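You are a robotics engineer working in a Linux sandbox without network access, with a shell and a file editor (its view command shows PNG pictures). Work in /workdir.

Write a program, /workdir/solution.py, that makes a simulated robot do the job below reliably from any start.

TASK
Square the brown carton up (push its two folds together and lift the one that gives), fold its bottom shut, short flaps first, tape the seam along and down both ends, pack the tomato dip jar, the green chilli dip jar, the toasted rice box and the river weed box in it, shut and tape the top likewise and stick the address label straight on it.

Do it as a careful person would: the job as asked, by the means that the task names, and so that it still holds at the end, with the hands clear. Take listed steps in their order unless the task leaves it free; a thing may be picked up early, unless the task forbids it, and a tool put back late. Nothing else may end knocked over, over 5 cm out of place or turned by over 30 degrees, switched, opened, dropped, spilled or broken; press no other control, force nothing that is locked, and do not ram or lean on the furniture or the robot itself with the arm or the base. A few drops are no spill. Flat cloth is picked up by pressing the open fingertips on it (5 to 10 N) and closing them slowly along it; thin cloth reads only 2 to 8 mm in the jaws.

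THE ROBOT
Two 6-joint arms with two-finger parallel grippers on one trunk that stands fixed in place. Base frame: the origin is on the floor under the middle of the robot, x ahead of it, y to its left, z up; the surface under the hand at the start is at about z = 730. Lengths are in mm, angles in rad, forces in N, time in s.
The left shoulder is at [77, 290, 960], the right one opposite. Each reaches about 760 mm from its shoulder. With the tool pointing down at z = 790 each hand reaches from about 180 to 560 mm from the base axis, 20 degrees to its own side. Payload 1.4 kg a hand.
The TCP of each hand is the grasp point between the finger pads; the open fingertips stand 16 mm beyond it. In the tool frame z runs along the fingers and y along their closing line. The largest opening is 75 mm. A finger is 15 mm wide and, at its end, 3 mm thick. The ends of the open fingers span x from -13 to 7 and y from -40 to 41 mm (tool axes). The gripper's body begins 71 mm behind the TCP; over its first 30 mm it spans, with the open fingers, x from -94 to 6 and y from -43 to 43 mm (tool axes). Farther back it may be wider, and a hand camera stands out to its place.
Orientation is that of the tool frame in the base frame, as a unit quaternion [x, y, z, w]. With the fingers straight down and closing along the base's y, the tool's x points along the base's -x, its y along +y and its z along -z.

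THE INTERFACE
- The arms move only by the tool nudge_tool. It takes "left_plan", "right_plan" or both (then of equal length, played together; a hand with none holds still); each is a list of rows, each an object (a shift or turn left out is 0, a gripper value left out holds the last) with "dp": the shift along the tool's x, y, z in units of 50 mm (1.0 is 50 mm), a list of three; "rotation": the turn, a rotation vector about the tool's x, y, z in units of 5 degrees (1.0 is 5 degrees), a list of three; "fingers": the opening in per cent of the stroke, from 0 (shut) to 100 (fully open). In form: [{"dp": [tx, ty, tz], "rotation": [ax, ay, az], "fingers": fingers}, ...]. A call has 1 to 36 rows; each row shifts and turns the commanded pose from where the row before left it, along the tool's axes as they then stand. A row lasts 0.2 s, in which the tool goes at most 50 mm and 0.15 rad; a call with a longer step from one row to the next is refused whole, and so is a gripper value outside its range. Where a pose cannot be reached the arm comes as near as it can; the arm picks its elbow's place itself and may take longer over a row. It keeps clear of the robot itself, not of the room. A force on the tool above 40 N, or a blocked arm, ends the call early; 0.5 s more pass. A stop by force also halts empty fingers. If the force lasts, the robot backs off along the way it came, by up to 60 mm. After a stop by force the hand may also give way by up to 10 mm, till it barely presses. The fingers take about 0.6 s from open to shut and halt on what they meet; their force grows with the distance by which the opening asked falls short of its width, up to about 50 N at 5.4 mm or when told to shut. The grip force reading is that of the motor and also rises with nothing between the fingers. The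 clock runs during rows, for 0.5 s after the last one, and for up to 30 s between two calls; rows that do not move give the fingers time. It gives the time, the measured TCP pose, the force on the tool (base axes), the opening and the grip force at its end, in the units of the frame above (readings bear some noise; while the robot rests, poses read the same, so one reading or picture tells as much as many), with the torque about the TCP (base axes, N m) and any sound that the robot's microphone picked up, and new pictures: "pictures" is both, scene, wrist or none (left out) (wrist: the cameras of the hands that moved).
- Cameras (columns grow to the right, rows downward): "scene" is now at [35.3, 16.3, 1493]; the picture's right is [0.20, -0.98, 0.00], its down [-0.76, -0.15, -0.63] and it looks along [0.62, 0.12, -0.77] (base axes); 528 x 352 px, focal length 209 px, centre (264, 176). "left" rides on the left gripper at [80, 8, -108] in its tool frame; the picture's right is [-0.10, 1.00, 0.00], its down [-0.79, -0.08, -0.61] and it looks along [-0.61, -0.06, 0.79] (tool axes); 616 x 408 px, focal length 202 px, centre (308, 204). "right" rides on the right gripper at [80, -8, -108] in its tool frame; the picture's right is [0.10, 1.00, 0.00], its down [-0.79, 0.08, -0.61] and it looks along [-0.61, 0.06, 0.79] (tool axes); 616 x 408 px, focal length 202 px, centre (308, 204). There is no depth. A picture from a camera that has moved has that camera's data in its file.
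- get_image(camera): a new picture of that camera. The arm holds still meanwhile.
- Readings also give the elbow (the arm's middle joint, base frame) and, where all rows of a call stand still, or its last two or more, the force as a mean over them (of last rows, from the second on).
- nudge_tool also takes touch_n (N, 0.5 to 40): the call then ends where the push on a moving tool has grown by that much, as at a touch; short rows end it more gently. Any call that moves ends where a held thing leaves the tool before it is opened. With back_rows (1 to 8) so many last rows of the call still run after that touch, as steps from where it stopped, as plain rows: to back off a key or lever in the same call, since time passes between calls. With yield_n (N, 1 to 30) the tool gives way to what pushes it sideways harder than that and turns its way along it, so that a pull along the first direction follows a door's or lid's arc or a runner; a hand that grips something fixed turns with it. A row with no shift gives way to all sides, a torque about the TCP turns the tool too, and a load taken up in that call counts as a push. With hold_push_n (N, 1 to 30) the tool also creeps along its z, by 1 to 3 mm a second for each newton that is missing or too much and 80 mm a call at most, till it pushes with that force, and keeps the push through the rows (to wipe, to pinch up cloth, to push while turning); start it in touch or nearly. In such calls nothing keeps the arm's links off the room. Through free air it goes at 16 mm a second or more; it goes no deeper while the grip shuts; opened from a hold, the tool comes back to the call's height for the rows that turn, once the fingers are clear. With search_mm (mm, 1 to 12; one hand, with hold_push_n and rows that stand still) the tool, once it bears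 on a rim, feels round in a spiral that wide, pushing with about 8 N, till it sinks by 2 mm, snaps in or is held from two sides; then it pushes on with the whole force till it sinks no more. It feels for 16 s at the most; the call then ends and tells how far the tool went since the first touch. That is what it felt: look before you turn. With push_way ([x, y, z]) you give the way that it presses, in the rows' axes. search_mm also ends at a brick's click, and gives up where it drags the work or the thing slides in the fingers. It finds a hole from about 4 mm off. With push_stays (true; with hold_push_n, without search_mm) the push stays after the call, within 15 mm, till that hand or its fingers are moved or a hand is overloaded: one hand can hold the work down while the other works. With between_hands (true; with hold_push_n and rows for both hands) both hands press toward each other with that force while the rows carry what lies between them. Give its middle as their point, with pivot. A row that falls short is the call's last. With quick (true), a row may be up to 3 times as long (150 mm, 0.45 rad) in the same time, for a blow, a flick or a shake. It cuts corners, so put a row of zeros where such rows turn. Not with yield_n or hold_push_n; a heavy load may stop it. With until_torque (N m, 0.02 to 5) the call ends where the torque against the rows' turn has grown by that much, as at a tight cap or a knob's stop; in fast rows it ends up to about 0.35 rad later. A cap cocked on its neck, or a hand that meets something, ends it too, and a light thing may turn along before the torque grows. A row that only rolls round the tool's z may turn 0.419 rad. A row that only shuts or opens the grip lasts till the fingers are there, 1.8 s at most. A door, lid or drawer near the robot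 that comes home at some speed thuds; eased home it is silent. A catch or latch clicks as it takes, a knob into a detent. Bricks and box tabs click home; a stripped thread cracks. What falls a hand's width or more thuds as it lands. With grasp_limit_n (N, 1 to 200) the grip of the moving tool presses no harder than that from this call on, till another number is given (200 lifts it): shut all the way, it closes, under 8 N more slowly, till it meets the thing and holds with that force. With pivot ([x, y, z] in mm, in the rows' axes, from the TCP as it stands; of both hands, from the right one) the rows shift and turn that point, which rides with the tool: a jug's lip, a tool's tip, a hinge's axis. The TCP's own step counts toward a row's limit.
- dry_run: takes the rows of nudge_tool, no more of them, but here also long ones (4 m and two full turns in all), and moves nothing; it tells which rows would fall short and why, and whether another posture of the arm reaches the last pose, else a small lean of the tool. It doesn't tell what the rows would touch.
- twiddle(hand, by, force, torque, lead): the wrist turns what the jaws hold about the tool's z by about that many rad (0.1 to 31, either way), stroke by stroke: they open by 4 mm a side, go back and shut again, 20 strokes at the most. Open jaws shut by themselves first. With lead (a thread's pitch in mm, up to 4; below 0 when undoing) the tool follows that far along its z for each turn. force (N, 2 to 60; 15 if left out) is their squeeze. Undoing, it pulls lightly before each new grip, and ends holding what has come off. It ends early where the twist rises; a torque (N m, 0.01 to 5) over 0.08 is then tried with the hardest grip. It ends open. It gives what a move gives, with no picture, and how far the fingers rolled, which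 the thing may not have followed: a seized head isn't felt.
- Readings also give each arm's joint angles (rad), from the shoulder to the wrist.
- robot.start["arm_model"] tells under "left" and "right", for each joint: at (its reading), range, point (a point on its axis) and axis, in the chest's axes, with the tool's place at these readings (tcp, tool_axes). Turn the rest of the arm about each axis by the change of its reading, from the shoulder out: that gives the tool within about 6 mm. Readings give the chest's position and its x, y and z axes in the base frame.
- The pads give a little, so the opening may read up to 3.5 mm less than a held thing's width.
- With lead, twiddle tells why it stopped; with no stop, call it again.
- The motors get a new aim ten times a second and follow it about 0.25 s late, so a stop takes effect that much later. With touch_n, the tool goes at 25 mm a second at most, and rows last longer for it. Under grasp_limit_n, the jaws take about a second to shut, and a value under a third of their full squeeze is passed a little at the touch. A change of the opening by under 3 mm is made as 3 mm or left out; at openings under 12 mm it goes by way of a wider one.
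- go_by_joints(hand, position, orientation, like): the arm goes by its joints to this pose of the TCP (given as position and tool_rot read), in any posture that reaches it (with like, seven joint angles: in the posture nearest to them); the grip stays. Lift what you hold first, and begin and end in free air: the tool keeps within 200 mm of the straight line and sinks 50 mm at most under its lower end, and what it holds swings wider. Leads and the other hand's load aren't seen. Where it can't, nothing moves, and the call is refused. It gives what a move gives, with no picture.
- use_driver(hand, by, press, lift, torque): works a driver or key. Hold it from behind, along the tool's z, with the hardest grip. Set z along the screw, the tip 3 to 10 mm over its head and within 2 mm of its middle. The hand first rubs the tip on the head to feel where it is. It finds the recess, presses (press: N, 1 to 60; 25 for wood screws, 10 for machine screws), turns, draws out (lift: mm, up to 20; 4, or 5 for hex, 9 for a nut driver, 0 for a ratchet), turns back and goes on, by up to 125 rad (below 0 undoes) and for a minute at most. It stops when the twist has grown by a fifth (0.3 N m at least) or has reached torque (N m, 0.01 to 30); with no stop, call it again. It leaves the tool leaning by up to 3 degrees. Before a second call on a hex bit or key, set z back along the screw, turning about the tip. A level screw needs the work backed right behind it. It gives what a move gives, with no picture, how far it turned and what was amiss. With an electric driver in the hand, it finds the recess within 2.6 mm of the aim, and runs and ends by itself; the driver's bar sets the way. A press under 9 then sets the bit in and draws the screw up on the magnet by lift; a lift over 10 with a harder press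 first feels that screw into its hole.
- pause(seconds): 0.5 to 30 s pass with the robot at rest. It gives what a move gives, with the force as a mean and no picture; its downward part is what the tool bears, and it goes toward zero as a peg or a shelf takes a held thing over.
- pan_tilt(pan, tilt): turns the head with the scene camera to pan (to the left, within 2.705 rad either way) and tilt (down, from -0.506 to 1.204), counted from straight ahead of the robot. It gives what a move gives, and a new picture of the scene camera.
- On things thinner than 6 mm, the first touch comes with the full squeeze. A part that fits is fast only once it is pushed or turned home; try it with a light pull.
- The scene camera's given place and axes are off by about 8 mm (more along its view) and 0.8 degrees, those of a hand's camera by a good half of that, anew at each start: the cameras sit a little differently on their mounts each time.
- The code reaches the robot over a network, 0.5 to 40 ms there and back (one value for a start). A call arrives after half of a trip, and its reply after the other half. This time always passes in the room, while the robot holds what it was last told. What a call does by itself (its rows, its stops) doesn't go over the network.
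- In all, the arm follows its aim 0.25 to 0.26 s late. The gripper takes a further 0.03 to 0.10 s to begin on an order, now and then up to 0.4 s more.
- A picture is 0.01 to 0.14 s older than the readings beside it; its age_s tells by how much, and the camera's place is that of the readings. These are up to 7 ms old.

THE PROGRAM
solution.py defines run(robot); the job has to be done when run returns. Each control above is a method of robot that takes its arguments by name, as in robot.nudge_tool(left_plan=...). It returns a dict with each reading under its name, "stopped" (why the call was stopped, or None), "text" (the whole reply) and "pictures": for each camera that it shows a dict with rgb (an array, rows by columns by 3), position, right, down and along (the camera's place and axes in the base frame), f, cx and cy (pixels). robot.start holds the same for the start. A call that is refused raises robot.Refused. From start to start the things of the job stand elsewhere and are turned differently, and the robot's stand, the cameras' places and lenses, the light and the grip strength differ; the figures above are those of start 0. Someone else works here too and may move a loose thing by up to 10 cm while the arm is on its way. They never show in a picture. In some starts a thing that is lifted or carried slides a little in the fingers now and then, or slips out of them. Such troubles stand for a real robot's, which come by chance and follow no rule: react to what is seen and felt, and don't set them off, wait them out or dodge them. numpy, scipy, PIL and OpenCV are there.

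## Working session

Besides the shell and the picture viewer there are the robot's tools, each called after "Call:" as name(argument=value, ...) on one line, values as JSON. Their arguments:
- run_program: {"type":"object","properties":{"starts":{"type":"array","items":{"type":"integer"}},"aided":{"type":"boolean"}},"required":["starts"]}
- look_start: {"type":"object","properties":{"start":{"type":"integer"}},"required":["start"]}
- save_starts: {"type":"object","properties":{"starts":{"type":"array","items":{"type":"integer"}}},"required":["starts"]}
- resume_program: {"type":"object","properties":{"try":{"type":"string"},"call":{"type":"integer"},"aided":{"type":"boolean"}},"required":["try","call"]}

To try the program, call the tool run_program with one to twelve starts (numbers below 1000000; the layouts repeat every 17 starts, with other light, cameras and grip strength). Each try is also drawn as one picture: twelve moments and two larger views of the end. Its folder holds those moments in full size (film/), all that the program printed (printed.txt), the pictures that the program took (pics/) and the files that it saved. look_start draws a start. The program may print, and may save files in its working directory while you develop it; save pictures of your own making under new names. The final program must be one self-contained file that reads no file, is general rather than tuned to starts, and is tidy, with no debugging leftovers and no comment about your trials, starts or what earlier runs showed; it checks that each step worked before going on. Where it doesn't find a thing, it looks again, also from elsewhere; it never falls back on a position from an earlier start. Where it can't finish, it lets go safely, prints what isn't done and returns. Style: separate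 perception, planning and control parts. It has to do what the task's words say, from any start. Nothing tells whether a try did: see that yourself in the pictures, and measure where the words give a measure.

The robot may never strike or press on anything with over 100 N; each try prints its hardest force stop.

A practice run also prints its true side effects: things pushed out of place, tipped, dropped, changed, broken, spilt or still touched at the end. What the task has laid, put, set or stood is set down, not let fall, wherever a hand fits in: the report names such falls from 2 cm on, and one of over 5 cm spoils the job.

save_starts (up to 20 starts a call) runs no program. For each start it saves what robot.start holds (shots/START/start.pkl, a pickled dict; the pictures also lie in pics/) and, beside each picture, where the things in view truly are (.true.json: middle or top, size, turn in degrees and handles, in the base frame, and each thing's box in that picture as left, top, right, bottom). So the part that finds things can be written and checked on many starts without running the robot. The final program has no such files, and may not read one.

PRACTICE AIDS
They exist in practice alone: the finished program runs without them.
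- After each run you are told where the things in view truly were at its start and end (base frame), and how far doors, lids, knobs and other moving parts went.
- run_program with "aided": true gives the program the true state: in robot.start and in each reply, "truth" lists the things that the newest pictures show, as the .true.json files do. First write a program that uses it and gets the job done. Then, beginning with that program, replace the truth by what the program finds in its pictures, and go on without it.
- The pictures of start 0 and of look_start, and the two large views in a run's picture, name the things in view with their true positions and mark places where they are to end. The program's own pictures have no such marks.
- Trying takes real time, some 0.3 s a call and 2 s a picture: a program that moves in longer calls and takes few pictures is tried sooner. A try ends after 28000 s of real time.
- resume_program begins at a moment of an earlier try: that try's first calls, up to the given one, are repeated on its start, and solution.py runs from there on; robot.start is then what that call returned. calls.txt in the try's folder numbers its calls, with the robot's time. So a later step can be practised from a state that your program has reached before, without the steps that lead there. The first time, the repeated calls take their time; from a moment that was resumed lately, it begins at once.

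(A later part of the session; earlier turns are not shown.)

```bash
cd /workdir; cat src/36_closing.py src/62_closing.py; cat x.py
```

```text
class Fold:
    """Shut fingers that push a flap down at some place along its hinge. At first they lean more or less.

    They push with their tips, or ride on the flap's edge with a point of their back."""
    TIP, BACK = FINGER[:4].mean(0), vec(-30, 0, -8)

    def __init__(self, wall, end, along, R, lean, rides):
        self.wall, self.end, self.along, self.R, self.lean, self.rides = wall, end, along, R, lean, rides

    def __getitem__(self, rows):
        return Fold(self.wall, self.end, self.along[rows], self.R[rows], self.lean[rows], self.rides)

    def touch(self, carton, angle, gap=0):
        """The tool's pose with the flap at an angle, and its push for each newton across the flap."""
        flap = carton.flap(self.wall, self.end, angle)
        R = exp_rot(np.multiply.outer(np.radians(self.lean) * np.interp(angle, (5, 55), (1, 0)), flap.R[:, 0])) @ self.R
        _, out, inward = np.moveaxis((FINGER - self.TIP) @ np.swapaxes(flap.R.T @ R, -1, -2), -1, 0)
        reach = np.interp(angle, (90, 135), (56, 67)) + 0 * self.along
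        if self.rides:
            reach = Carton.FLAP - np.maximum(6, apply(R, self.BACK - self.TIP) @ flap.R[:, 1])
        deeper, depth, higher = (np.where(out + reach[..., None] + d <= Carton.FLAP, inward, -99).max(-1) for d in (-3, 0, 3))
        tip = flap(np.stack([self.along, reach, -Carton.CARD / 2 - depth], -1))
        push = flap.R[:, 2] - np.clip((deeper - higher) / 6, 0, 6)[..., None] * (angle < 80) * flap.R[:, 1]
        return tip_pose(tip - gap * unit(push), R, self.TIP), push

    def tip_gap(self, carton, angle):
        """How far the fingertips are from the flap's face."""
        pose = self.touch(carton, angle)[0]
        corners = np.stack([pose(corner) for corner in FINGER[:4]], -2)
        return -carton.flap(self.wall, self.end, angle).local(corners)[..., 2].max(-1) - Carton.CARD / 2


class ClosingPlanner(Planner):
    """Plans the folding and the taping of the carton's upper end."""
    CREASED, OVERBENT, HELD_DOWN, TUCKED, TURNED = 68.0, 150.0, 97.0, 48.0, 76.0

    def leftward(self, wall, end):
        """The sign of the way to the left along a long flap."""
        carton = self.world["carton"]
        return -np.sign(carton.flap(wall, end).R[:, 0] @ carton.pose.R[:, 0])

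    def fold(self, wall, end, target, alongs, rides=False, stays=False):
        """How the right hand pushes a short flap down, at a place along it that counts away from the robot.

        Fingers that ride lie so flat that they press the carton to the table.
        Fingers that stay leave room for turning the far flap."""
        carton, (near, far) = self.world["carton"], Carton.long_walls(end)
        along, pitch, swing, roll, lean = grid(alongs, range(-6, 43, 6), range(-36, 37, 6), range(-120, 121, 15),
                                               (-14, 0, 14) if rides else (0,))
        flap, angles = carton.flap(wall, end, 0), np.linspace(carton.flaps[wall, end], target, 5)
        R = down(heading(flap.p - self.right.model.chain.base), pitch) @ rx(swing) @ rz(roll)
        folds = Fold(wall, end, np.sign(flap.R[:, 0] @ carton.flap(near, end, 0).R[:, 2]) * along, R, lean, rides)
        cost = 0.5 * (1 + R[:, 2, 2]) + np.abs(roll) / 900 + np.abs(along - alongs[0]) / 150 + np.abs(lean) / 200
        cost += 0.3 * (target > 90) * folds.tip_gap(carton, target)
        for angle, slant in ((0, 20), (55, 6)) * rides:
            back = apply(folds.touch(carton, angle)[0].R, unit(vec(-1, 0, 1)))
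            cost += norm(back - (sin(slant) * flap.R[:, 2] - cos(slant) * Z))
        folds, cost, demands = folds[cost < 2], cost[cost < 2], []
        for angle in angles:
            bent = carton.folded({(wall, end): angle})
            space = self.space(self.right, 0, skip=[carton.name], free_balls=FINGER_BALLS)
            space.near = [bent.panels()[wall, end].placed(carton.pose)]
            space.solids += [panel.placed(carton.pose) for key, panel in bent.panels().items() if key != (wall, end)]
            demands.append(Demand(space, [folds.touch(carton, angle)[0]], 10, 0.2))
        for angle in (20, self.TUCKED) * stays:
            turned = carton.folded({(far, end): angle})
            space = Space(self.right.model, 0, [turned.panels()[far, end].placed(carton.pose)],
                          other=self.left.balls([turned.flap(far, end) * self.left.holds[1].pose]))
            demands.append(Demand(space, [folds.touch(carton, target)[0]], 10, 0.2))
        return folds[choose(f"fold the {wall} flap", demands, cost)]

    def flap_turn(self, wall, end):
        """The left hand's hold on the left end of a long flap, by which it turns the flap down."""
        carton = self.world["carton"].folded({("left", end): 60})
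        slant, flip = grid(range(60, 91, 5), (0, 180))
        grips = self.flap_grips(self.leftward(wall, end) * 83, -self.leftward(wall, end) * slant, flip, 58)
        way = [carton.flap(wall, end, angle) * grips for angle in (None, 42, self.TURNED)]
        demands = [Demand(self.space(self.left, 30, put=[carton], other=None), [way[0].backed(55), way[0]], 6, 0.15),
                   Demand(self.space(self.left, 20, skip=[carton.name], other=None), way + [way[1].backed(55)], 10, 0.15)]
        return Hold(self.left, grips[choose("turn a long flap down", demands, np.abs(slant - 85) / 60)], 30, 55)

    @staticmethod
    def seam(carton, end):
        """The frame on the middle of the shut end: x runs along the seam to the left, z up."""
        return Pose(carton.pose((0, Carton.ENDS[end] * Carton.HALF[1], 0)), axes(Z, -carton.pose.R[:, 0]))

    def shutting(self, end):
        """The left hand's fingertips astride the seam, where they hold both long flaps down."""
        seam = self.seam(self.world["carton"], end)
        along, lean = grid((55, 70), range(30, 61, 5))
        R = seam.R @ axes(np.column_stack([-sin(lean), 0 * lean, -cos(lean)]), X)
        touch = Touch(np.column_stack([along, 0 * along, 0 * along]), R, vec(6.5, 0, 16))
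        shut = self.world["carton"].folded({(wall, end): 90 for wall in Carton.HINGE})
        demand = Demand(self.space(self.left, 60, touch=[shut], other=None), [touch.pose(seam, h * Z) for h in (75, 0)])
        row = choose("hold the flaps shut", [demand], np.abs(lean - 45) / 100 + along / 500)
        return Touch(touch.point[row], R[row], touch.tip)

    # ---------------------------------------------------------------- folding an end shut

    def fold_flaps(self, end):
        """Fold the short flaps in, then crease the long ones over them.

        The right flap is bent so far that it stays down. The left one is held down till a long flap covers it."""
        (near, far), plan = Carton.long_walls(end), self.plan
        self.crease_left_flap(end)
        hold = self.take_flap(near, end)
        self.leave_flap(self.push_flap(plan.fold("right", end, plan.OVERBENT, (-20, -5, 10), rides=True), plan.OVERBENT))
        self.let_flap_go(hold, near, end)
        hold = self.take_flap(far, end)
        fold = self.push_flap(plan.fold("left", end, plan.HELD_DOWN, (-30, -38), stays=True), plan.HELD_DOWN)
        self.turn_flap(hold, far, end, plan.TUCKED)
        self.leave_flap(fold, 85)
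        self.park(self.right)
        self.turn_flap(hold, far, end, plan.TURNED)
        self.let_flap_go(hold, far, end)
        hold = self.take_flap(near, end)
        self.turn_flap(hold, near, end, plan.TURNED)
        self.let_flap_go(hold, near, end)

    def crease_left_flap(self, end):
        """Ride the left flap down, with a weight that keeps the carton still, so that it rests out of the left hand's way."""
        key, target = ("left", end), self.plan.CREASED

        def plan(carton):
            fold = self.plan.fold(*key, target, (0, -15), rides=True)
            return fold, lambda carton: {self.right: Go(fold.touch(carton, carton.flaps[key], 18)[0], 0)}

        for _ in range(4):
            if self.carton.flaps[key] > 18:
                return
            carton, fold = self.approach("carton", plan, spread=Carton.LOOSE)
            first, push = fold.touch(carton, carton.flaps[key])[0], 0.4 * carton.flap(*key, 0).R[:, 2] - 7 * Z
            self.move(self.right, [first, Go(push=push, at=Fold.BACK)], speed=60)
            last = 3 + max(angle for angle in range(45, 72) if angle == 45 or fold.tip_gap(carton, angle) > 0.1)
            self.move(self.right, [Go(fold.touch(carton, angle)[0], push=push, at=Fold.BACK)
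                                   for angle in np.linspace(carton.flaps[key], last, 7)[1:]], speed=12)
            self.world.put(carton.folded({key: carton.pushed_to(*key, self.right.pose)}))
            self.leave_flap(fold)
            self.locate(self.carton, self.right, spread=Carton.LOOSE)
        raise Trouble("the left flap could not be folded")

    def push_flap(self, fold, target):
        """Push a short flap down with the right hand, while the left one holds the carton and bears that push."""
        key, start, holder = (fold.wall, fold.end), self.carton, self.left
        angle, held, extra = start.flaps[key], holder.pose.p, 0.0
        self.go(self.right, fold.touch(start, angle, 18)[0], 0)
        self.rig.settle(self.right)
        self.move(self.right, [fold.touch(start, angle)[0], Go(push=-6.5 * fold.rides * Z)], speed=50)
        for _ in range(16):
            goal = min(angle + 18, target + 5)
            pose, way = fold.touch(self.carton, goal)
            push = unit(way) * np.clip(norm(way) * (Carton.bending_force(goal, start.flaps[key]) + extra), 0, 15)
            if fold.rides and goal < 60:
                push = (0.8 + extra) * start.flap(*key, 0).R[:, 2] - 6.5 * Z
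            self.move_all({self.right: Go(pose, push=push),
                           holder: Go(push=-push * (1, 1, 0) - 3 * Z, at=holder.goal.local(pose.p) / 2)}, speed=20)
            carton = start.at(start.pose.moved((holder.pose.p - held) * (1, 1, 0)))
            angle = carton.pushed_to(*key, self.right.pose)
            self.world.put(carton.folded({key: angle}))
            extra += 0.6 * np.radians(goal - angle) * 60 / self.right.lead_of(unit(way), FINGERTIP)
            if angle > target - 1.5:
                return fold
        raise Trouble(f"the {fold.wall} flap did not go down")

    def leave_flap(self, fold, rest=None):
        """Let a pushed flap come back to where it rests, and lift the fingers off it."""
        key, carton = (fold.wall, fold.end), self.carton
        rest = rest or Carton.rest_after(carton.flaps[key])
        way = [Go(fold.touch(carton, angle)[0], push=0 * Z) for angle in np.linspace(carton.flaps[key], rest, 4)]
        legs = {self.right: way + [fold.touch(carton, rest, 40)[0]]}
        self.move_all({**legs, self.left: Go(push=-3 * Z, at=0 * Z)} if self.left.holds else legs, speed=80)
        self.world.put(carton.folded({key: rest}))

    def take_flap(self, wall, end):
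        def plan(carton):
            hold = self.plan.flap_turn(wall, end)
            return hold, lambda carton: {self.left: Go(hold.hover(carton.flap(wall, end)), hold.opening)}

        carton, hold = self.approach("carton", plan, spread=Carton.LOOSE)
        self.move(self.left, carton.flap(wall, end) * hold.pose, speed=80)
        self.grip_card(hold)
        return hold

    def turn_flap(self, hold, wall, end, angle, weight=4.5):
        """Turn a gripped flap about its hinge, with some weight on it to keep the carton in place."""
        carton = self.carton
        self.move(hold.arm, [Go(carton.flap(wall, end, step) * hold.pose, push=-weight * Z, at=0 * Z)
                             for step in np.linspace(carton.flaps[wall, end], angle, 5)[1:]], speed=40, spin=0.22)
        self.world.put(carton.folded({(wall, end): angle}))

    def let_flap_go(self, hold, wall, end):
        self.turn_flap(hold, wall, end, Carton.rest_after(self.carton.flaps[wall, end]), 0.0)
        self.release(Hold(hold.arm, hold.pose, 24, hold.way_in))

    def shut_flaps(self, end):
        """Press both long flaps down with the left hand's open fingers, and keep them down."""
        def plan(carton):
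            touch = self.plan.shutting(end)
            return touch, lambda carton: {self.left: Go(touch.pose(self.plan.seam(carton, end), 75 * Z), 75)}

        carton, touch = self.approach("carton", plan, spread=Carton.LOOSE)
        arm, seam, opening = self.left, self.plan.seam(carton, end), 75
        for _ in range(20):
            height = seam.local(arm.pose(touch.tip))[2]
            if height < 3:
                return self.world.put(carton.folded({(wall, end): 90 for wall in Carton.HINGE}))
            opening = min(opening, np.interp(height, (4, 14, 24, 32, 38), (24, 32, 46, 60, 75)))
            push = arm.push + 0.9 * arm.error(touch.tip)
            self.move(arm, Go(touch.pose(seam, max(height - 14, -5) * Z), opening, push * min(1, 20 / norm(push)), touch.tip), speed=70)
        raise Trouble("the long flaps did not go down")
RESUME=('076_start*','upend')
def main(j):
    L,R=j.left,j.right
    mv=j.rig.play
    def spy(steps,options):
        mv(steps,options)
        if L.holds or R.push.any() or L.push.any(): j.peek()
    j.rig.play=spy
    R.trim=np.zeros(6); j.move(R,Go())
    j.fold_flaps('bottom'); j.mark('folded')
    j.shut_flaps('bottom'); j.mark('shut')
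```

```bash
cd /workdir; cat src/40_control.py src/50_hands.py
```

```text
# ======================================================================
# Control
# ======================================================================

class Arm:
    """One arm's state: what it was told, and where it truly is."""

    def __init__(self, name, start):
        self.name = name
        chain = Chain(name, start["arm_model"][name])
        reading = self.reading(start)
        self.model = ArmModel(chain, reading.inverse() * View(name, start["pictures"][name]).given)
        self.read(start)
        self.fingers = 100 * min(1, self.width / 75)
        self.load, self.held, self.holds = (0.0, np.zeros(3)), None, None
        self.forget_command()

    def reading(self, reply):
        rotation = Rotation.from_quat(reply[self.name + "_tool_rot"]).as_matrix()
        return Pose(reply[self.name + "_position"], rotation)

    def read(self, reply):
        chain = self.model.chain
        q = np.array(reply[self.name + "_joint angles"])[chain.JOINTS]
        self.read_pose = self.reading(reply)
        self.q_read = q + np.clip(chain.inverse(self.read_pose)[0] - q, -0.001, 0.001)
        self.force = np.array(reply[self.name + "_ft_force"], float)
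        self.width = reply[self.name + "_grip_width"]

    def forget_command(self):
        """Take the arm's present place for its command."""
        self.command, self.q_command = self.read_pose, self.q_read
        self.q_goal = self.model.true_joints(self.q_read)
        self.lead, self.push = np.zeros(6), np.zeros(3)
        self.trim, self.adrift, self.told_fingers = np.zeros(6), True, None

    def carrying(self, q):
        """How far the joints must lead to bear what the hand holds."""
        weight, at = self.load
        return self.model.torques(q, weight * Z, at) * self.model.GIVE if weight else 0

    @property
    def q_flexed(self):
        """The read joints, with the links' flex under the present load."""
        model = self.model
        load = (self.q_command - self.q_read) * model.STIFFNESS
        load -= np.clip(load, -0.04 * model.STIFFNESS ** 0.6, 0.04 * model.STIFFNESS ** 0.6)
        return self.q_read + model.sag(self.q_read) - load * model.FLEX

    @property
    def q(self):
        return self.q_flexed + self.model.calibration[:6]

    @property
    def pose(self):
        return self.model.forward(self.q)

    @property
    def goal(self):
        return self.model.forward(self.q_goal)

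    @property
    def busy(self):
        return self.holds is not None or bool(self.push.any())

    @property
    def opening(self):
        """The opening that the fingers have, or will have."""
        return max(self.width, 0.75 * self.fingers)

    def balls(self, poses=None, opening=None):
        """The balls that fill the arm at its goal, or at each of some poses."""
        q = self.q_goal if poses is None else self.model.inverse(Pose.stack(poses))[0]
        return body_balls(self.model, q, self.opening if opening is None else opening, self.held)

    def error(self, at=FINGERTIP):
        """The force that would bring a point of the tool to its goal."""
        return self.model.stiffness(self.q, at) @ (self.goal(at) - self.pose(at))

    def lead_of(self, push, at):
        """How far the command must lead the tool to exert a force."""
        return norm(np.linalg.solve(self.model.stiffness(self.q, at), push))

    @property
    def lag(self):
        """From where the tool is to where it should be."""
        return self.goal.p - self.pose.p


class Go:
    """A waypoint: a pose or joint angles, the opening in mm, and a force to exert."""

    def __init__(self, to=None, opening=None, push=None, at=FINGERTIP):
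        self.to, self.opening, self.push, self.at = to, opening, push, at


class Rig:
    """Moves the arms in true coordinates and takes calibrated pictures."""

    def __init__(self, robot):
        self.robot = robot
        self.left, self.right = Arm("left", robot.start), Arm("right", robot.start)
        self.arms = {"left": self.left, "right": self.right}
        self.calibration = Calibration({name: arm.model for name, arm in self.arms.items()})
        self.balances = {name: View(name, picture).balance() for name, picture in robot.start["pictures"].items()}
        self.heard = ""

    def call(self, control, **arguments):
        try:
            reply = getattr(self.robot, control)(**arguments)
        except self.robot.Refused as refusal:
            raise Trouble(f"the robot refused a call: {refusal}") from None
        if "left_position" in reply:
            for arm in self.arms.values():
                arm.read(reply)
        self.heard += "".join(line for line in reply["text"].splitlines() if line.startswith("heard"))
        return reply

    def look(self, camera):
        view = View(camera, self.call("get_image", camera=camera)["pictures"][camera])
        if camera in self.arms:
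            view.q, view.opening = self.arms[camera].q_flexed, self.arms[camera].width
        view.pose = self.calibration.camera(view)
        view.cast, view.table_level = self.balances[camera]
        view.blockers = np.vstack([np.column_stack(body_balls(arm.model, arm.q, arm.width, arm.held))
                                   for arm in self.arms.values()])
        return view

    def move(self, left=None, right=None, speed=150, spin=0.6, rest=0, **options):
        """Lead one or both arms through waypoints together."""
        ways = {arm: way if isinstance(way, list) else [way]
                for arm, way in ((self.left, left), (self.right, right)) if way is not None}
        steps = {arm: [(arm.q_goal, arm.lead, arm.fingers)] for arm in ways}
        for i in range(max(map(len, ways.values()))):
            legs = {arm: way[i] if i < len(way) else Go() for arm, way in ways.items()}
            legs = {arm: leg if isinstance(leg, Go) else Go(leg) for arm, leg in legs.items()}
            count = max(self.rows_needed(arm, steps[arm][-1], leg, speed / 5, spin / 5)
                        for arm, leg in legs.items())
            for arm, leg in legs.items():
                steps[arm] += self.interpolate(arm, steps[arm][-1], leg, count)
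                arm.push = arm.push if leg.push is None else leg.push
        steps = {arm: rows[1:] + rows[-1:] * rest for arm, rows in steps.items()}
        for first in range(0, len(next(iter(steps.values()))), 36):
            self.play({arm: rows[first:first + 36] for arm, rows in steps.items()}, options)

    @staticmethod
    def lead_for(arm, q, leg, lead):
        if leg.push is None:
            return lead
        return arm.model.torques(q, leg.push, leg.at) * arm.model.GIVE

    @staticmethod
    def joints_along(arm, q, leg, parts):
        if leg.to is None:
            return np.tile(q, (len(parts), 1))
        if isinstance(leg.to, np.ndarray):
            return q + (leg.to - q) * parts[:, None]
        joints, margin = arm.model.inverse(arm.model.forward(q).towards(leg.to, parts))
        if margin[parts > 0].min() < -0.08:
            raise Trouble(f"the {arm.name} hand cannot reach a place")
        return joints

    def rows_needed(self, arm, before, leg, shift, angle):
        q, lead, _ = before
        parts = np.linspace(0, 1, 9)
        joints = self.joints_along(arm, q, leg, parts)
        joints = joints + lead + (self.lead_for(arm, joints, leg, lead) - lead) * parts[:, None]
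        poses = arm.model.forward(joints)
        length, turned = 8 * np.max(poses[:-1].gap(poses[1:]), 1)
        swing = 8 * np.abs(np.diff(joints, axis=0)).max()
        return max(1, int(np.ceil(max(length / shift, turned / angle, swing / 0.25) - 1e-6)))

    def interpolate(self, arm, before, leg, count):
        q, lead, fingers = before
        if leg.opening is not None:
            fingers = float(np.clip(leg.opening / 0.75, 0, 100))
        parts = np.arange(1, count + 1) / count
        joints = self.joints_along(arm, q, leg, parts)
        leads = lead + (self.lead_for(arm, joints, leg, lead) - lead) * parts[:, None]
        return [(q, lead, fingers) for q, lead in zip(joints, leads)]

    def play(self, steps, options):
        plans, ends = {}, {}
        for arm, rows in steps.items():
            plan, command, fingers, chain = [], arm.command, arm.told_fingers, arm.model.chain
            for q, lead, opening in rows:
                q_command = np.clip(arm.model.read_joints(q) + lead + arm.carrying(q) + arm.trim,
                                    chain.low + 0.003, chain.high - 0.003)
                pose = chain.forward(q_command)
                length, angle = command.gap(pose)
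                pose = command.towards(pose, min(1, 49 / (length + 1e-6), 0.148 / (angle + 1e-6)))
                step = command.inverse() * pose
                plan.append({"dp": (step.p / 50).tolist(),
                             "rotation": (np.degrees(log_rot(step.R)) / 5).tolist()})
                if opening != fingers:
                    plan[-1]["fingers"] = fingers = opening
                command = pose
            plans[arm.name + "_plan"], ends[arm] = plan, (command, q_command, *rows[-1])
        reply = self.call("nudge_tool", **plans, **options)
        stopped = reply["stopped"] or ("out of reach" if "out of reach" in reply["text"] else None)
        for arm, end in ends.items():
            arm.command, arm.q_command, arm.q_goal, arm.lead, arm.fingers = end
            arm.told_fingers = arm.fingers
            if stopped:
                arm.forget_command()
        if stopped:
            raise Trouble(f"a move ended early: {stopped}")

    def anchor(self, arm):
        """In free air, give the command as an absolute pose: stops and limits make it drift."""
        arm.trim, arm.adrift = np.zeros(6), False
        arm.q_command = arm.model.read_joints(arm.q_goal) + arm.carrying(arm.q_goal)
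        arm.command = arm.model.chain.forward(arm.q_command)
        self.call("go_by_joints", hand=arm.name, position=arm.command.p.tolist(),
                  orientation=Rotation.from_matrix(arm.command.R).as_quat().tolist(),
                  like=np.insert(arm.q_command, 2, 0).tolist())

    def settle(self, *arms, within=1.0, tries=3):
        """In free air, make up for friction and load till the tools are at their goals."""
        for _ in range(tries):
            late = [arm for arm in arms if np.linalg.norm(arm.lag) > within]
            if not late:
                return
            for arm in late:
                arm.trim = np.clip(arm.trim + 0.9 * (arm.q_goal - arm.q), -0.2, 0.2)
            self.move(**{arm.name: Go() for arm in late})

    def bear(self, speed=120, **legs):
        """Move tools that rest on something and change their forces, in steps that the robot allows."""
        arms = {self.arms[name]: leg for name, leg in legs.items()}
        before = {arm: (arm.goal, arm.push) for arm in arms}
        steps = max(arm.lead_of(leg.push - arm.push, leg.at) / (26 if arm.lead_of(leg.push, leg.at) < 70 else 13)
                    for arm, leg in arms.items())
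        for part in np.linspace(0, 1, 2 + int(steps))[1:]:
            self.move(speed=speed, **{arm.name: Go(arms[arm].to and pose.towards(arms[arm].to, part), arms[arm].opening,
                                                   push + (arms[arm].push - push) * part, arms[arm].at)
                                      for arm, (pose, push) in before.items()})

    def grip(self, arm, opening, **options):
        self.move(**{arm.name: Go(opening=opening)}, rest=1, **options)


class Hands:
    """The moves that all steps are made of."""

    def __init__(self, rig):
        self.rig, self.left, self.right = rig, rig.left, rig.right
        self.world = World()
        self.eyes, self.plan = Eyes(rig, self.world), ClosingPlanner(self.world, rig.left, rig.right)

    def move(self, arm, way, **options):
        self.rig.move(**{arm.name: way}, **options)

    def move_all(self, ways, **options):
        self.rig.move(**{arm.name: way for arm, way in ways.items()}, **options)

    def bear(self, legs, **options):
        self.rig.bear(**{arm.name: leg for arm, leg in legs.items()}, **options)

    def go(self, arm, to, opening=None, **room):
        """Take a hand through free air to a pose or a posture."""
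        q = to if isinstance(to, np.ndarray) else arm.model.inverse(to)[0]
        widest = arm.opening if opening is None else max(opening, arm.opening)
        if np.abs(q - arm.q_goal).max() < 0.01 and opening is None:
            return
        space = self.plan.space(arm, widest, **room)
        if arm.held is None:
            space.held = np.vstack([hand_balls(part * widest)[:FINGER_BALLS] for part in (0, 0.5)])
        way = space.route(arm.q_goal, q)
        self.move(arm, [Go(posture, opening) for posture in way], speed=230, spin=0.7)
        if arm.adrift or np.abs(arm.q_goal - arm.q + arm.trim).max() > 0.02 or arm.trim.any():
            self.rig.anchor(arm)

    def park(self, *arms):
        for arm in arms:
            self.go(arm, Planner.PARKS[arm.name])

    def locate(self, thing, *arms, **options):
        """A thing as it is now. If it is not seen, the hands make way and then look for it themselves."""
        seen = self.eyes.find(thing, *arms, **options)
        idle = [arm for arm in (self.right, self.left) if not arm.busy]
        if not seen and idle:
            self.park(*idle)
            seen = self.eyes.find(thing, **options)
        for arm in idle * (not seen):
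            for q in self.plan.lookouts(arm, thing.pose.p, 2, (220, 380), 30):
                self.go(arm, q)
                seen = seen or self.eyes.find(thing, arm, **options)
            self.park(arm)
            if seen:
                break
        if not seen:
            raise Trouble(f"the {thing.name} was not found")
        return seen

    def approach(self, name, plan, **options):
        """Bring hands to their places before a thing, anew if it is then seen elsewhere.

        The plan takes the thing and gives what was chosen, and a function that gives for
        the thing a waypoint for each hand. Returns the thing and what was chosen."""
        for _ in range(4):
            thing = self.world[name]
            chosen, hover = plan(thing)
            legs = hover(thing)
            self.park(*[arm for arm in (self.left, self.right) if arm not in legs and not arm.busy])
            for arm, leg in legs.items():
                self.go(arm, leg.to, leg.opening)
            goals = [arm.q_goal for arm in legs]
            seen = self.locate(thing, *legs, **options)
            length, angle = thing.pose.gap(seen.pose)
            if length < 14 and angle < 0.14 and all(arm.q_goal is q for arm, q in zip(legs, goals)):
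                self.move_all(hover(seen), speed=80)
                self.rig.settle(*legs)
                return seen, chosen
        raise Trouble(f"the {name} does not stay in its place")

    def drag(self, start, goal, touches, force):
        """Press fingertips on a thing that they hover over, and lead its frame from a start to a goal."""
        def legs(frame, height, pushes):
            return {arm.name: Go(touch.pose(frame, height * Z), push=pushes[arm], at=touch.tip) for arm, touch in touches.items()}
        weight = {arm: -force * Z for arm in touches}
        self.rig.move(**legs(start, 0, {arm: 0 * Z for arm in touches}), speed=50)
        self.rig.bear(**legs(start, 0, weight))
        count = 1 + int(max(norm(goal(touch.point) - start(touch.point)) for touch in touches.values()) / 30)
        frames = [slide(start, goal, part) for part in np.linspace(0, 1, count + 1)]
        friction = dict.fromkeys(touches, 0.4 * force)
        for before, after in zip(frames, frames[1:]):
            ways = {arm: unit(after(touch.point) - before(touch.point) + 1e-6 * X) for arm, touch in touches.items()}
            self.rig.move(**legs(after, 0, {arm: weight[arm] + friction[arm] * ways[arm] for arm in touches}), speed=80)
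            for arm, touch in touches.items():
                friction[arm] = np.clip(friction[arm] + 0.7 * arm.error(touch.tip) @ ways[arm], 0, force)
        self.rig.bear(**{arm.name: Go(arm.pose, push=0 * Z, at=touch.tip) for arm, touch in touches.items()})
        self.move_all({arm: arm.goal.moved(30 * Z) for arm in touches})

    def grasp(self, thing, hold):
        """Close in on a thing that the hand hovers before, and grip it."""
        arm, pose = hold.arm, thing.pose * hold.pose
        self.move(arm, pose.backed(20), speed=110)
        self.rig.settle(arm, within=1.5, tries=1)
        self.move(arm, pose, speed=60)
        self.rig.grip(arm, 0, grasp_limit_n=thing.SQUEEZE)

    def pick(self, good, hold):
        arm = hold.arm
        self.grasp(good, hold)
        if abs(arm.width - 2 * good.shape[0].half[0] + 4) > 9:
            self.release(hold)
            raise Trouble(f"the grip missed the {good.name}")
        hold = Hold(arm, good.pose.inverse() * arm.pose, min(hold.opening, 64), hold.way_in)
        arm.holds, arm.held = (good, hold), good.balls(arm.pose)
        del self.world.things[good.name]
        self.move(arm, arm.pose.moved(30 * Z), speed=80)
        return hold

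    def set_down(self, good, hold, goal, height=30):
        """Carry a good to a pose and let it go there."""
        arm, pose = hold.arm, goal * hold.settled(0.5)
        self.go(arm, pose.moved(height * Z))
        self.rig.settle(arm, within=1.5)
        self.move(arm, pose.moved(-3 * Z), speed=50)
        self.release(hold)
        return self.world.put(good.at(goal))

    def release(self, hold):
        arm = hold.arm
        self.rig.grip(arm, hold.opening)
        arm.holds, arm.held, arm.load, arm.trim = None, None, (0.0, np.zeros(3)), np.zeros(6)
        self.move(arm, arm.goal.backed(hold.way_in), speed=110)

    def grip_card(self, hold):
        self.rig.grip(hold.arm, 0, grasp_limit_n=Carton.SQUEEZE)
        if not 1.0 < hold.arm.width < 6:
            self.release(hold)
            raise Trouble("the grip missed the flap")
        hold.arm.holds = (self.world["carton"], hold)
```

```bash
cd /workdir; sed -n '/^class Thing/,$p' src/10_geometry.py; cat src/45_eyes.py
```

```text
class Thing:
    """A rigid thing: the solids that fill it, and those (marks) that show its paints."""
    PRINT, SQUEEZE = 0.0, 200.0

    def __init__(self, name, shape, paints=(), marks=None, turns=range(0, 180, 15)):
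        self.name, self.shape, self.paints, self.turns = name, shape, paints, turns
        self.marks, self.pose = marks or shape, on_table(0, 0, 0)

    def at(self, pose):
        other = copy.copy(self)
        other.pose = pose
        return other

    def changed(self, change):
        return self.at(twisted(self.pose, change))

    def bodies(self):
        return [self.pose(mark.vertices()) for mark in self.marks]

    def solids(self):
        return [solid.placed(self.pose) for solid in self.shape]

    def balls(self, frame):
        """Balls that stand in for the thing, in the frame of the hand that carries it."""
        return np.vstack([solid.placed(frame.inverse()).balls(24) for solid in self.solids()])

    def gap(self, solids, poses=None):
        """How far the thing is from some solids, or would be at each of some poses."""
        balls = np.vstack([solid.balls(36) for solid in self.shape])
        poses = self.pose if poses is None else poses[:, None]
        return (distance(solids, poses(balls[:, :3])) - balls[:, 3]).min(-1) - 5


class Jar(Thing):
    def __init__(self, name, paint):
        super().__init__(name, [Solid(Pose((0, 0, 33)), (52, 52, 66), True)], [paint],
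                         [Solid(Pose((0, 0, 58.5)), (43.5, 43.5, 15), True)], turns=[0])


class Packet(Thing):
    """A small box. A white print, so many mm long, parts its paint."""
    PRINT, SQUEEZE = 50.0, 12.0

    def __init__(self, name, paint, size):
        middle = Pose((0, 0, size[2] / 2))
        super().__init__(name, [Solid(middle, size)], [paint, "white"], [Solid(middle, vec(*size) - (1, 1.5, 1))])


GOODS = [Jar("tomato dip jar", "red"), Jar("green chilli dip jar", "green"),
         Packet("river weed box", "teal", (45, 85, 35)), Packet("toasted rice box", "yellow", (45, 75, 40))]


class Label(Thing):
    """The address label. Its y runs along it, away from the end that overhangs the feeder."""
    WIDTH, LENGTH, FEEDER_TOP = 76.0, 114.0, 75.0

    def __init__(self):
        super().__init__("address label", [Solid(Pose(), (self.WIDTH + 1, self.LENGTH + 1, 0.2))], ["white"])
        self.pose = on_table(0, 0, 0, self.FEEDER_TOP)

    def feeder(self):
        return Thing("label feeder", [block((-60, 60), (-34, 84), (-self.FEEDER_TOP, 0))]).at(self.pose)


class Gun(Thing):
    """The tape gun. Its frame is under its middle as it lies, x toward its head."""
    ROLLER, ROLLER_RADIUS = vec(141, -50, 29), 12.0
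    WEIGHT, BALANCE = 4.3, vec(30, -5, 25)
    ROLL, HANDLE = vec(38, 10, 29), vec(-86.5, -17, 29)

    def __init__(self):
        shape = [Solid(Pose(self.ROLL), (105, 105, 56), True), Solid(Pose(self.HANDLE), (134, 22, 36)),
                 Solid(Pose(self.ROLLER), (24, 24, 56), True), Solid(Pose((118, -26, 29), rz(-55)), (50, 20, 56)),
                 Solid(Pose((0, -3, 3)), (70, 50, 6))]
        marks = [Solid(Pose(self.ROLL + (0, 0, 25)), (73, 73, 1), True), Solid(Pose(self.HANDLE), (127.5, 17.5, 29.5))]
        super().__init__("tape gun", shape, ["red"], marks, turns=range(0, 360, 8))


class Carton(Thing):
    """The carton. Its frame lies in the middle of the squared walls: x runs from the
    left wall to the right, y from the bottom to the top, z from front to back."""
    LENGTH, WIDTH, CARD, FLAP = 210.0, 150.0, 3.5, 75.0
    HINGE = {"front": 48.0, "right": 44.5, "back": 48.0, "left": 44.5}
    ENDS = {"bottom": -1, "top": 1}
    HALF = vec(LENGTH / 2 + CARD, 48 + CARD / 2, WIDTH / 2 + CARD)
    FLAT = 2.1

    def __init__(self, pose=on_table(0, 0, 0, HALF[2] + 2.2), shear=FLAT):
        self.name, self.paints, self.turns = "carton", ["card", "tape"], range(0, 180, 6)
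        self.pose, self.shear = pose, shear
        self.flaps = {(wall, end): 0.0 for wall in self.HINGE for end in self.ENDS}

    def folded(self, flaps=(), shear=None):
        other = copy.copy(self)
        other.flaps, other.shear = {**self.flaps, **dict(flaps)}, self.shear if shear is None else shear
        return other

    def changed(self, change):
        """After the pose, a change may go on with the shear and the eight flaps."""
        other = super().changed(change)
        if len(change) == 6:
            return other
        return other.folded(zip(self.flaps, np.add(list(self.flaps.values()), change[7:])), self.shear + change[6])

    def corners(self):
        """The four upright creases: front left, front right, back right, back left."""
        a, b = vec(-self.LENGTH / 2, 0, -self.WIDTH / 2), vec(self.LENGTH / 2, 0, -self.WIDTH / 2)
        side = self.WIDTH * vec(cos(self.shear), 0, sin(self.shear))
        return [a, b, b + side, a + side]

    def wall(self, name):
        """A wall's frame in the carton's: x along it, y up it, z inward. Also its length."""
        corners, i = self.corners(), list(self.HINGE).index(name)
        a, b = corners[i], corners[(i + 1) % 4]
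        R = ry(-(0, self.shear, 180, self.shear + 180)[i])
        return Pose((a + b) / 2 - R[:, 2] * self.CARD / 2, R), norm(b - a)

    def hinge(self, name, end, angle=None):
        sign = self.ENDS[end]
        angle = self.flaps[name, end] if angle is None else angle
        return Pose((0, sign * self.HINGE[name], 0), np.diag([sign, sign, 1.0]) @ rx(angle))

    def flap(self, name, end, angle=None):
        """A flap's frame in the room: at its hinge, y out along it, z to its inner face."""
        return self.pose * self.wall(name)[0] * self.hinge(name, end, angle)

    def panels(self):
        """The twelve boards as solids in the carton's frame."""
        panels = {}
        for name, hinge in self.HINGE.items():
            frame, length = self.wall(name)
            panels[name, "wall"] = Solid(frame, (length, 2 * hinge, self.CARD))
            for end in self.ENDS:
                panels[name, end] = Solid(frame * self.hinge(name, end) * Pose((0, self.FLAP / 2, 0)),
                                          (length - 2 * self.CARD, self.FLAP, self.CARD))
        return panels

    LOOSE = np.concatenate([[10, 10, 2], np.radians([1.5, 1.5, 6]), [6], [6] * 8])

    def standing(self, place, end):
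        """Its pose on a place with that end up: the bottom while all is open, or the top once the bottom is shut."""
        height = self.HINGE["front"] + self.FLAP + 0.5 if end == "bottom" else self.HALF[1]
        return place * Pose(height * Z, rx(90 * self.ENDS[end]))

    @staticmethod
    def long_walls(end):
        """The near and the far wall of the carton at the work place, with that end up."""
        return ("front", "back")[::-Carton.ENDS[end]]

    @staticmethod
    def rest_after(angle):
        """The angle that a flap springs back to after it was bent."""
        return 0.6 * np.sign(angle) * max(0, abs(angle) - 10)

    @staticmethod
    def bending_force(angle, rest):
        """The force near a short flap's edge that bends it from its rest to an angle."""
        return 1.4 + min((angle - rest) / 6.5, 0.4 + angle / 18)

    def pushed_to(self, name, end, tool):
        """The angle to which the shut fingers at a pose have pushed a flap."""
        _, out, inward = self.flap(name, end, 0).local(tool(FINGER)).T
        reach = np.hypot(out, inward)
        angles = np.degrees(np.arctan2(inward, out) + self.CARD / 2 / reach)
        return wrap(angles[reach <= max(self.FLAP, reach.min() + 1)] - 90).max() + 90

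    def outline(self):
        """Points round the flat carton, in its frame."""
        x, y = grid(np.linspace(-105, 255, 9), np.linspace(-123, 123, 7))
        return np.column_stack([x, y, 0 * x + 6 - self.HALF[2]])[(np.abs(x - 75) > 179) | (np.abs(y) > 122)]

    @property
    def shape(self):
        return list(self.panels().values())

    marks = shape


class Eyes:
    """Takes pictures and keeps the world up to date with them."""
    HEAD = ((-0.25, 0.95), (0.3, 0.85), (-0.8, 1.0))

    def __init__(self, rig, world):
        self.rig, self.world = rig, world

    def screened(self, views, name):
        for view in views:
            view.screens = self.world.solids("table", "surroundings", "label feeder", name)
        return views

    def allowed(self, name):
        """A test for places at which a thing of that name may be."""
        others = self.world.solids("table", "surroundings", "carton", name)
        return lambda point: self.world.table.in_use(point) and (
            name == "address label" or distance(others, vec(*point[:2], TABLE + 20)) > 0)

    def search(self, view, thing):
        fit = search(self.screened([view], thing.name)[0], thing, self.allowed(thing.name))
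        return fit and fit.thing

    def fit(self, views, thing, spread=leeway(10, 6), reach=20):
        """The thing near where it is thought to be, or None."""
        fit = Fit(self.screened(views, thing.name), thing, spread, reach)
        return fit if fit.quality > 0.6 and fit.count > 10 else None

    def find(self, thing, *arms, spread=leeway(10, 6)):
        """A thing as some hands' cameras and the scene camera show it now, or None."""
        views = [self.rig.look(arm.name) for arm in arms]
        fit = self.fit(views, thing, spread) if views and not isinstance(thing, Carton) else None
        if fit is None or fit.count < 25:
            views.append(self.rig.look("scene"))
            fit = self.fit(views, thing, spread)
        for view in views[::-1] * (fit is None):
            guess = self.search(view, thing)
            fit = guess and self.fit(views, guess, spread)
            if fit:
                break
        return fit and self.world.put(fit.thing)

    def find_table(self):
        """Find the table and what can be seen on it. Returns the picture."""
        for pan, tilt in self.HEAD:
            self.rig.call("pan_tilt", pan=pan, tilt=tilt)
            view = self.rig.look("scene")
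            try:
                self.world.set_table(Table(view))
            except Trouble:
                continue
            for kind in (Carton(), Gun(), Label(), *GOODS):
                self.discover(view, kind)
            return view
        raise Trouble("the table was not found")

    def discover(self, view, kind):
        thing = self.search(view, kind)
        if isinstance(thing, Carton):
            thing = right_way_round(view, thing)
        if isinstance(thing, Label):
            thing = thing.at(thing.pose * Pose(R=rz(180 * (thing.pose.R[:, 1] @ self.world.table.pose.R[:, 0] < 0))))
            self.world.put(thing.feeder())
        return thing and self.world.put(thing)

    def calibrate(self, first, views):
        """Calibrate with the things that stayed put from a first scene picture to now. False if the carton did not."""
        last, things = self.rig.look("scene"), []
        for name in ("carton", "tape gun", "address label", *[good.name for good in GOODS]):
            fits = [name in self.world.things and self.fit([view], self.world[name]) for view in (first, last)]
            if all(fits) and np.all(np.less(fits[0].thing.pose.gap(fits[1].thing.pose), (4, 0.1))):
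                things.append(self.world[name])
            elif name == "carton":
                return False
        views, before = [first, *views], first.pose
        first.screens = []
        if len(self.rig.calibration.fit(views, things[:1], 18)) < 0.6 * len(views):
            return False
        for thing in things[1:]:
            thing.pose = Pose(first.at_height(first.project(thing.pose.p, before)[0], thing.pose.p[2]), thing.pose.R)
        for doubt in (5, 2):
            self.rig.calibration.fit(views, things, doubt)
        if "address label" in self.world.things:
            self.world.put(self.world["address label"].feeder())
        for arm in self.rig.arms.values():
            arm.q_goal = arm.model.true_joints(arm.q_command)
        return True
```

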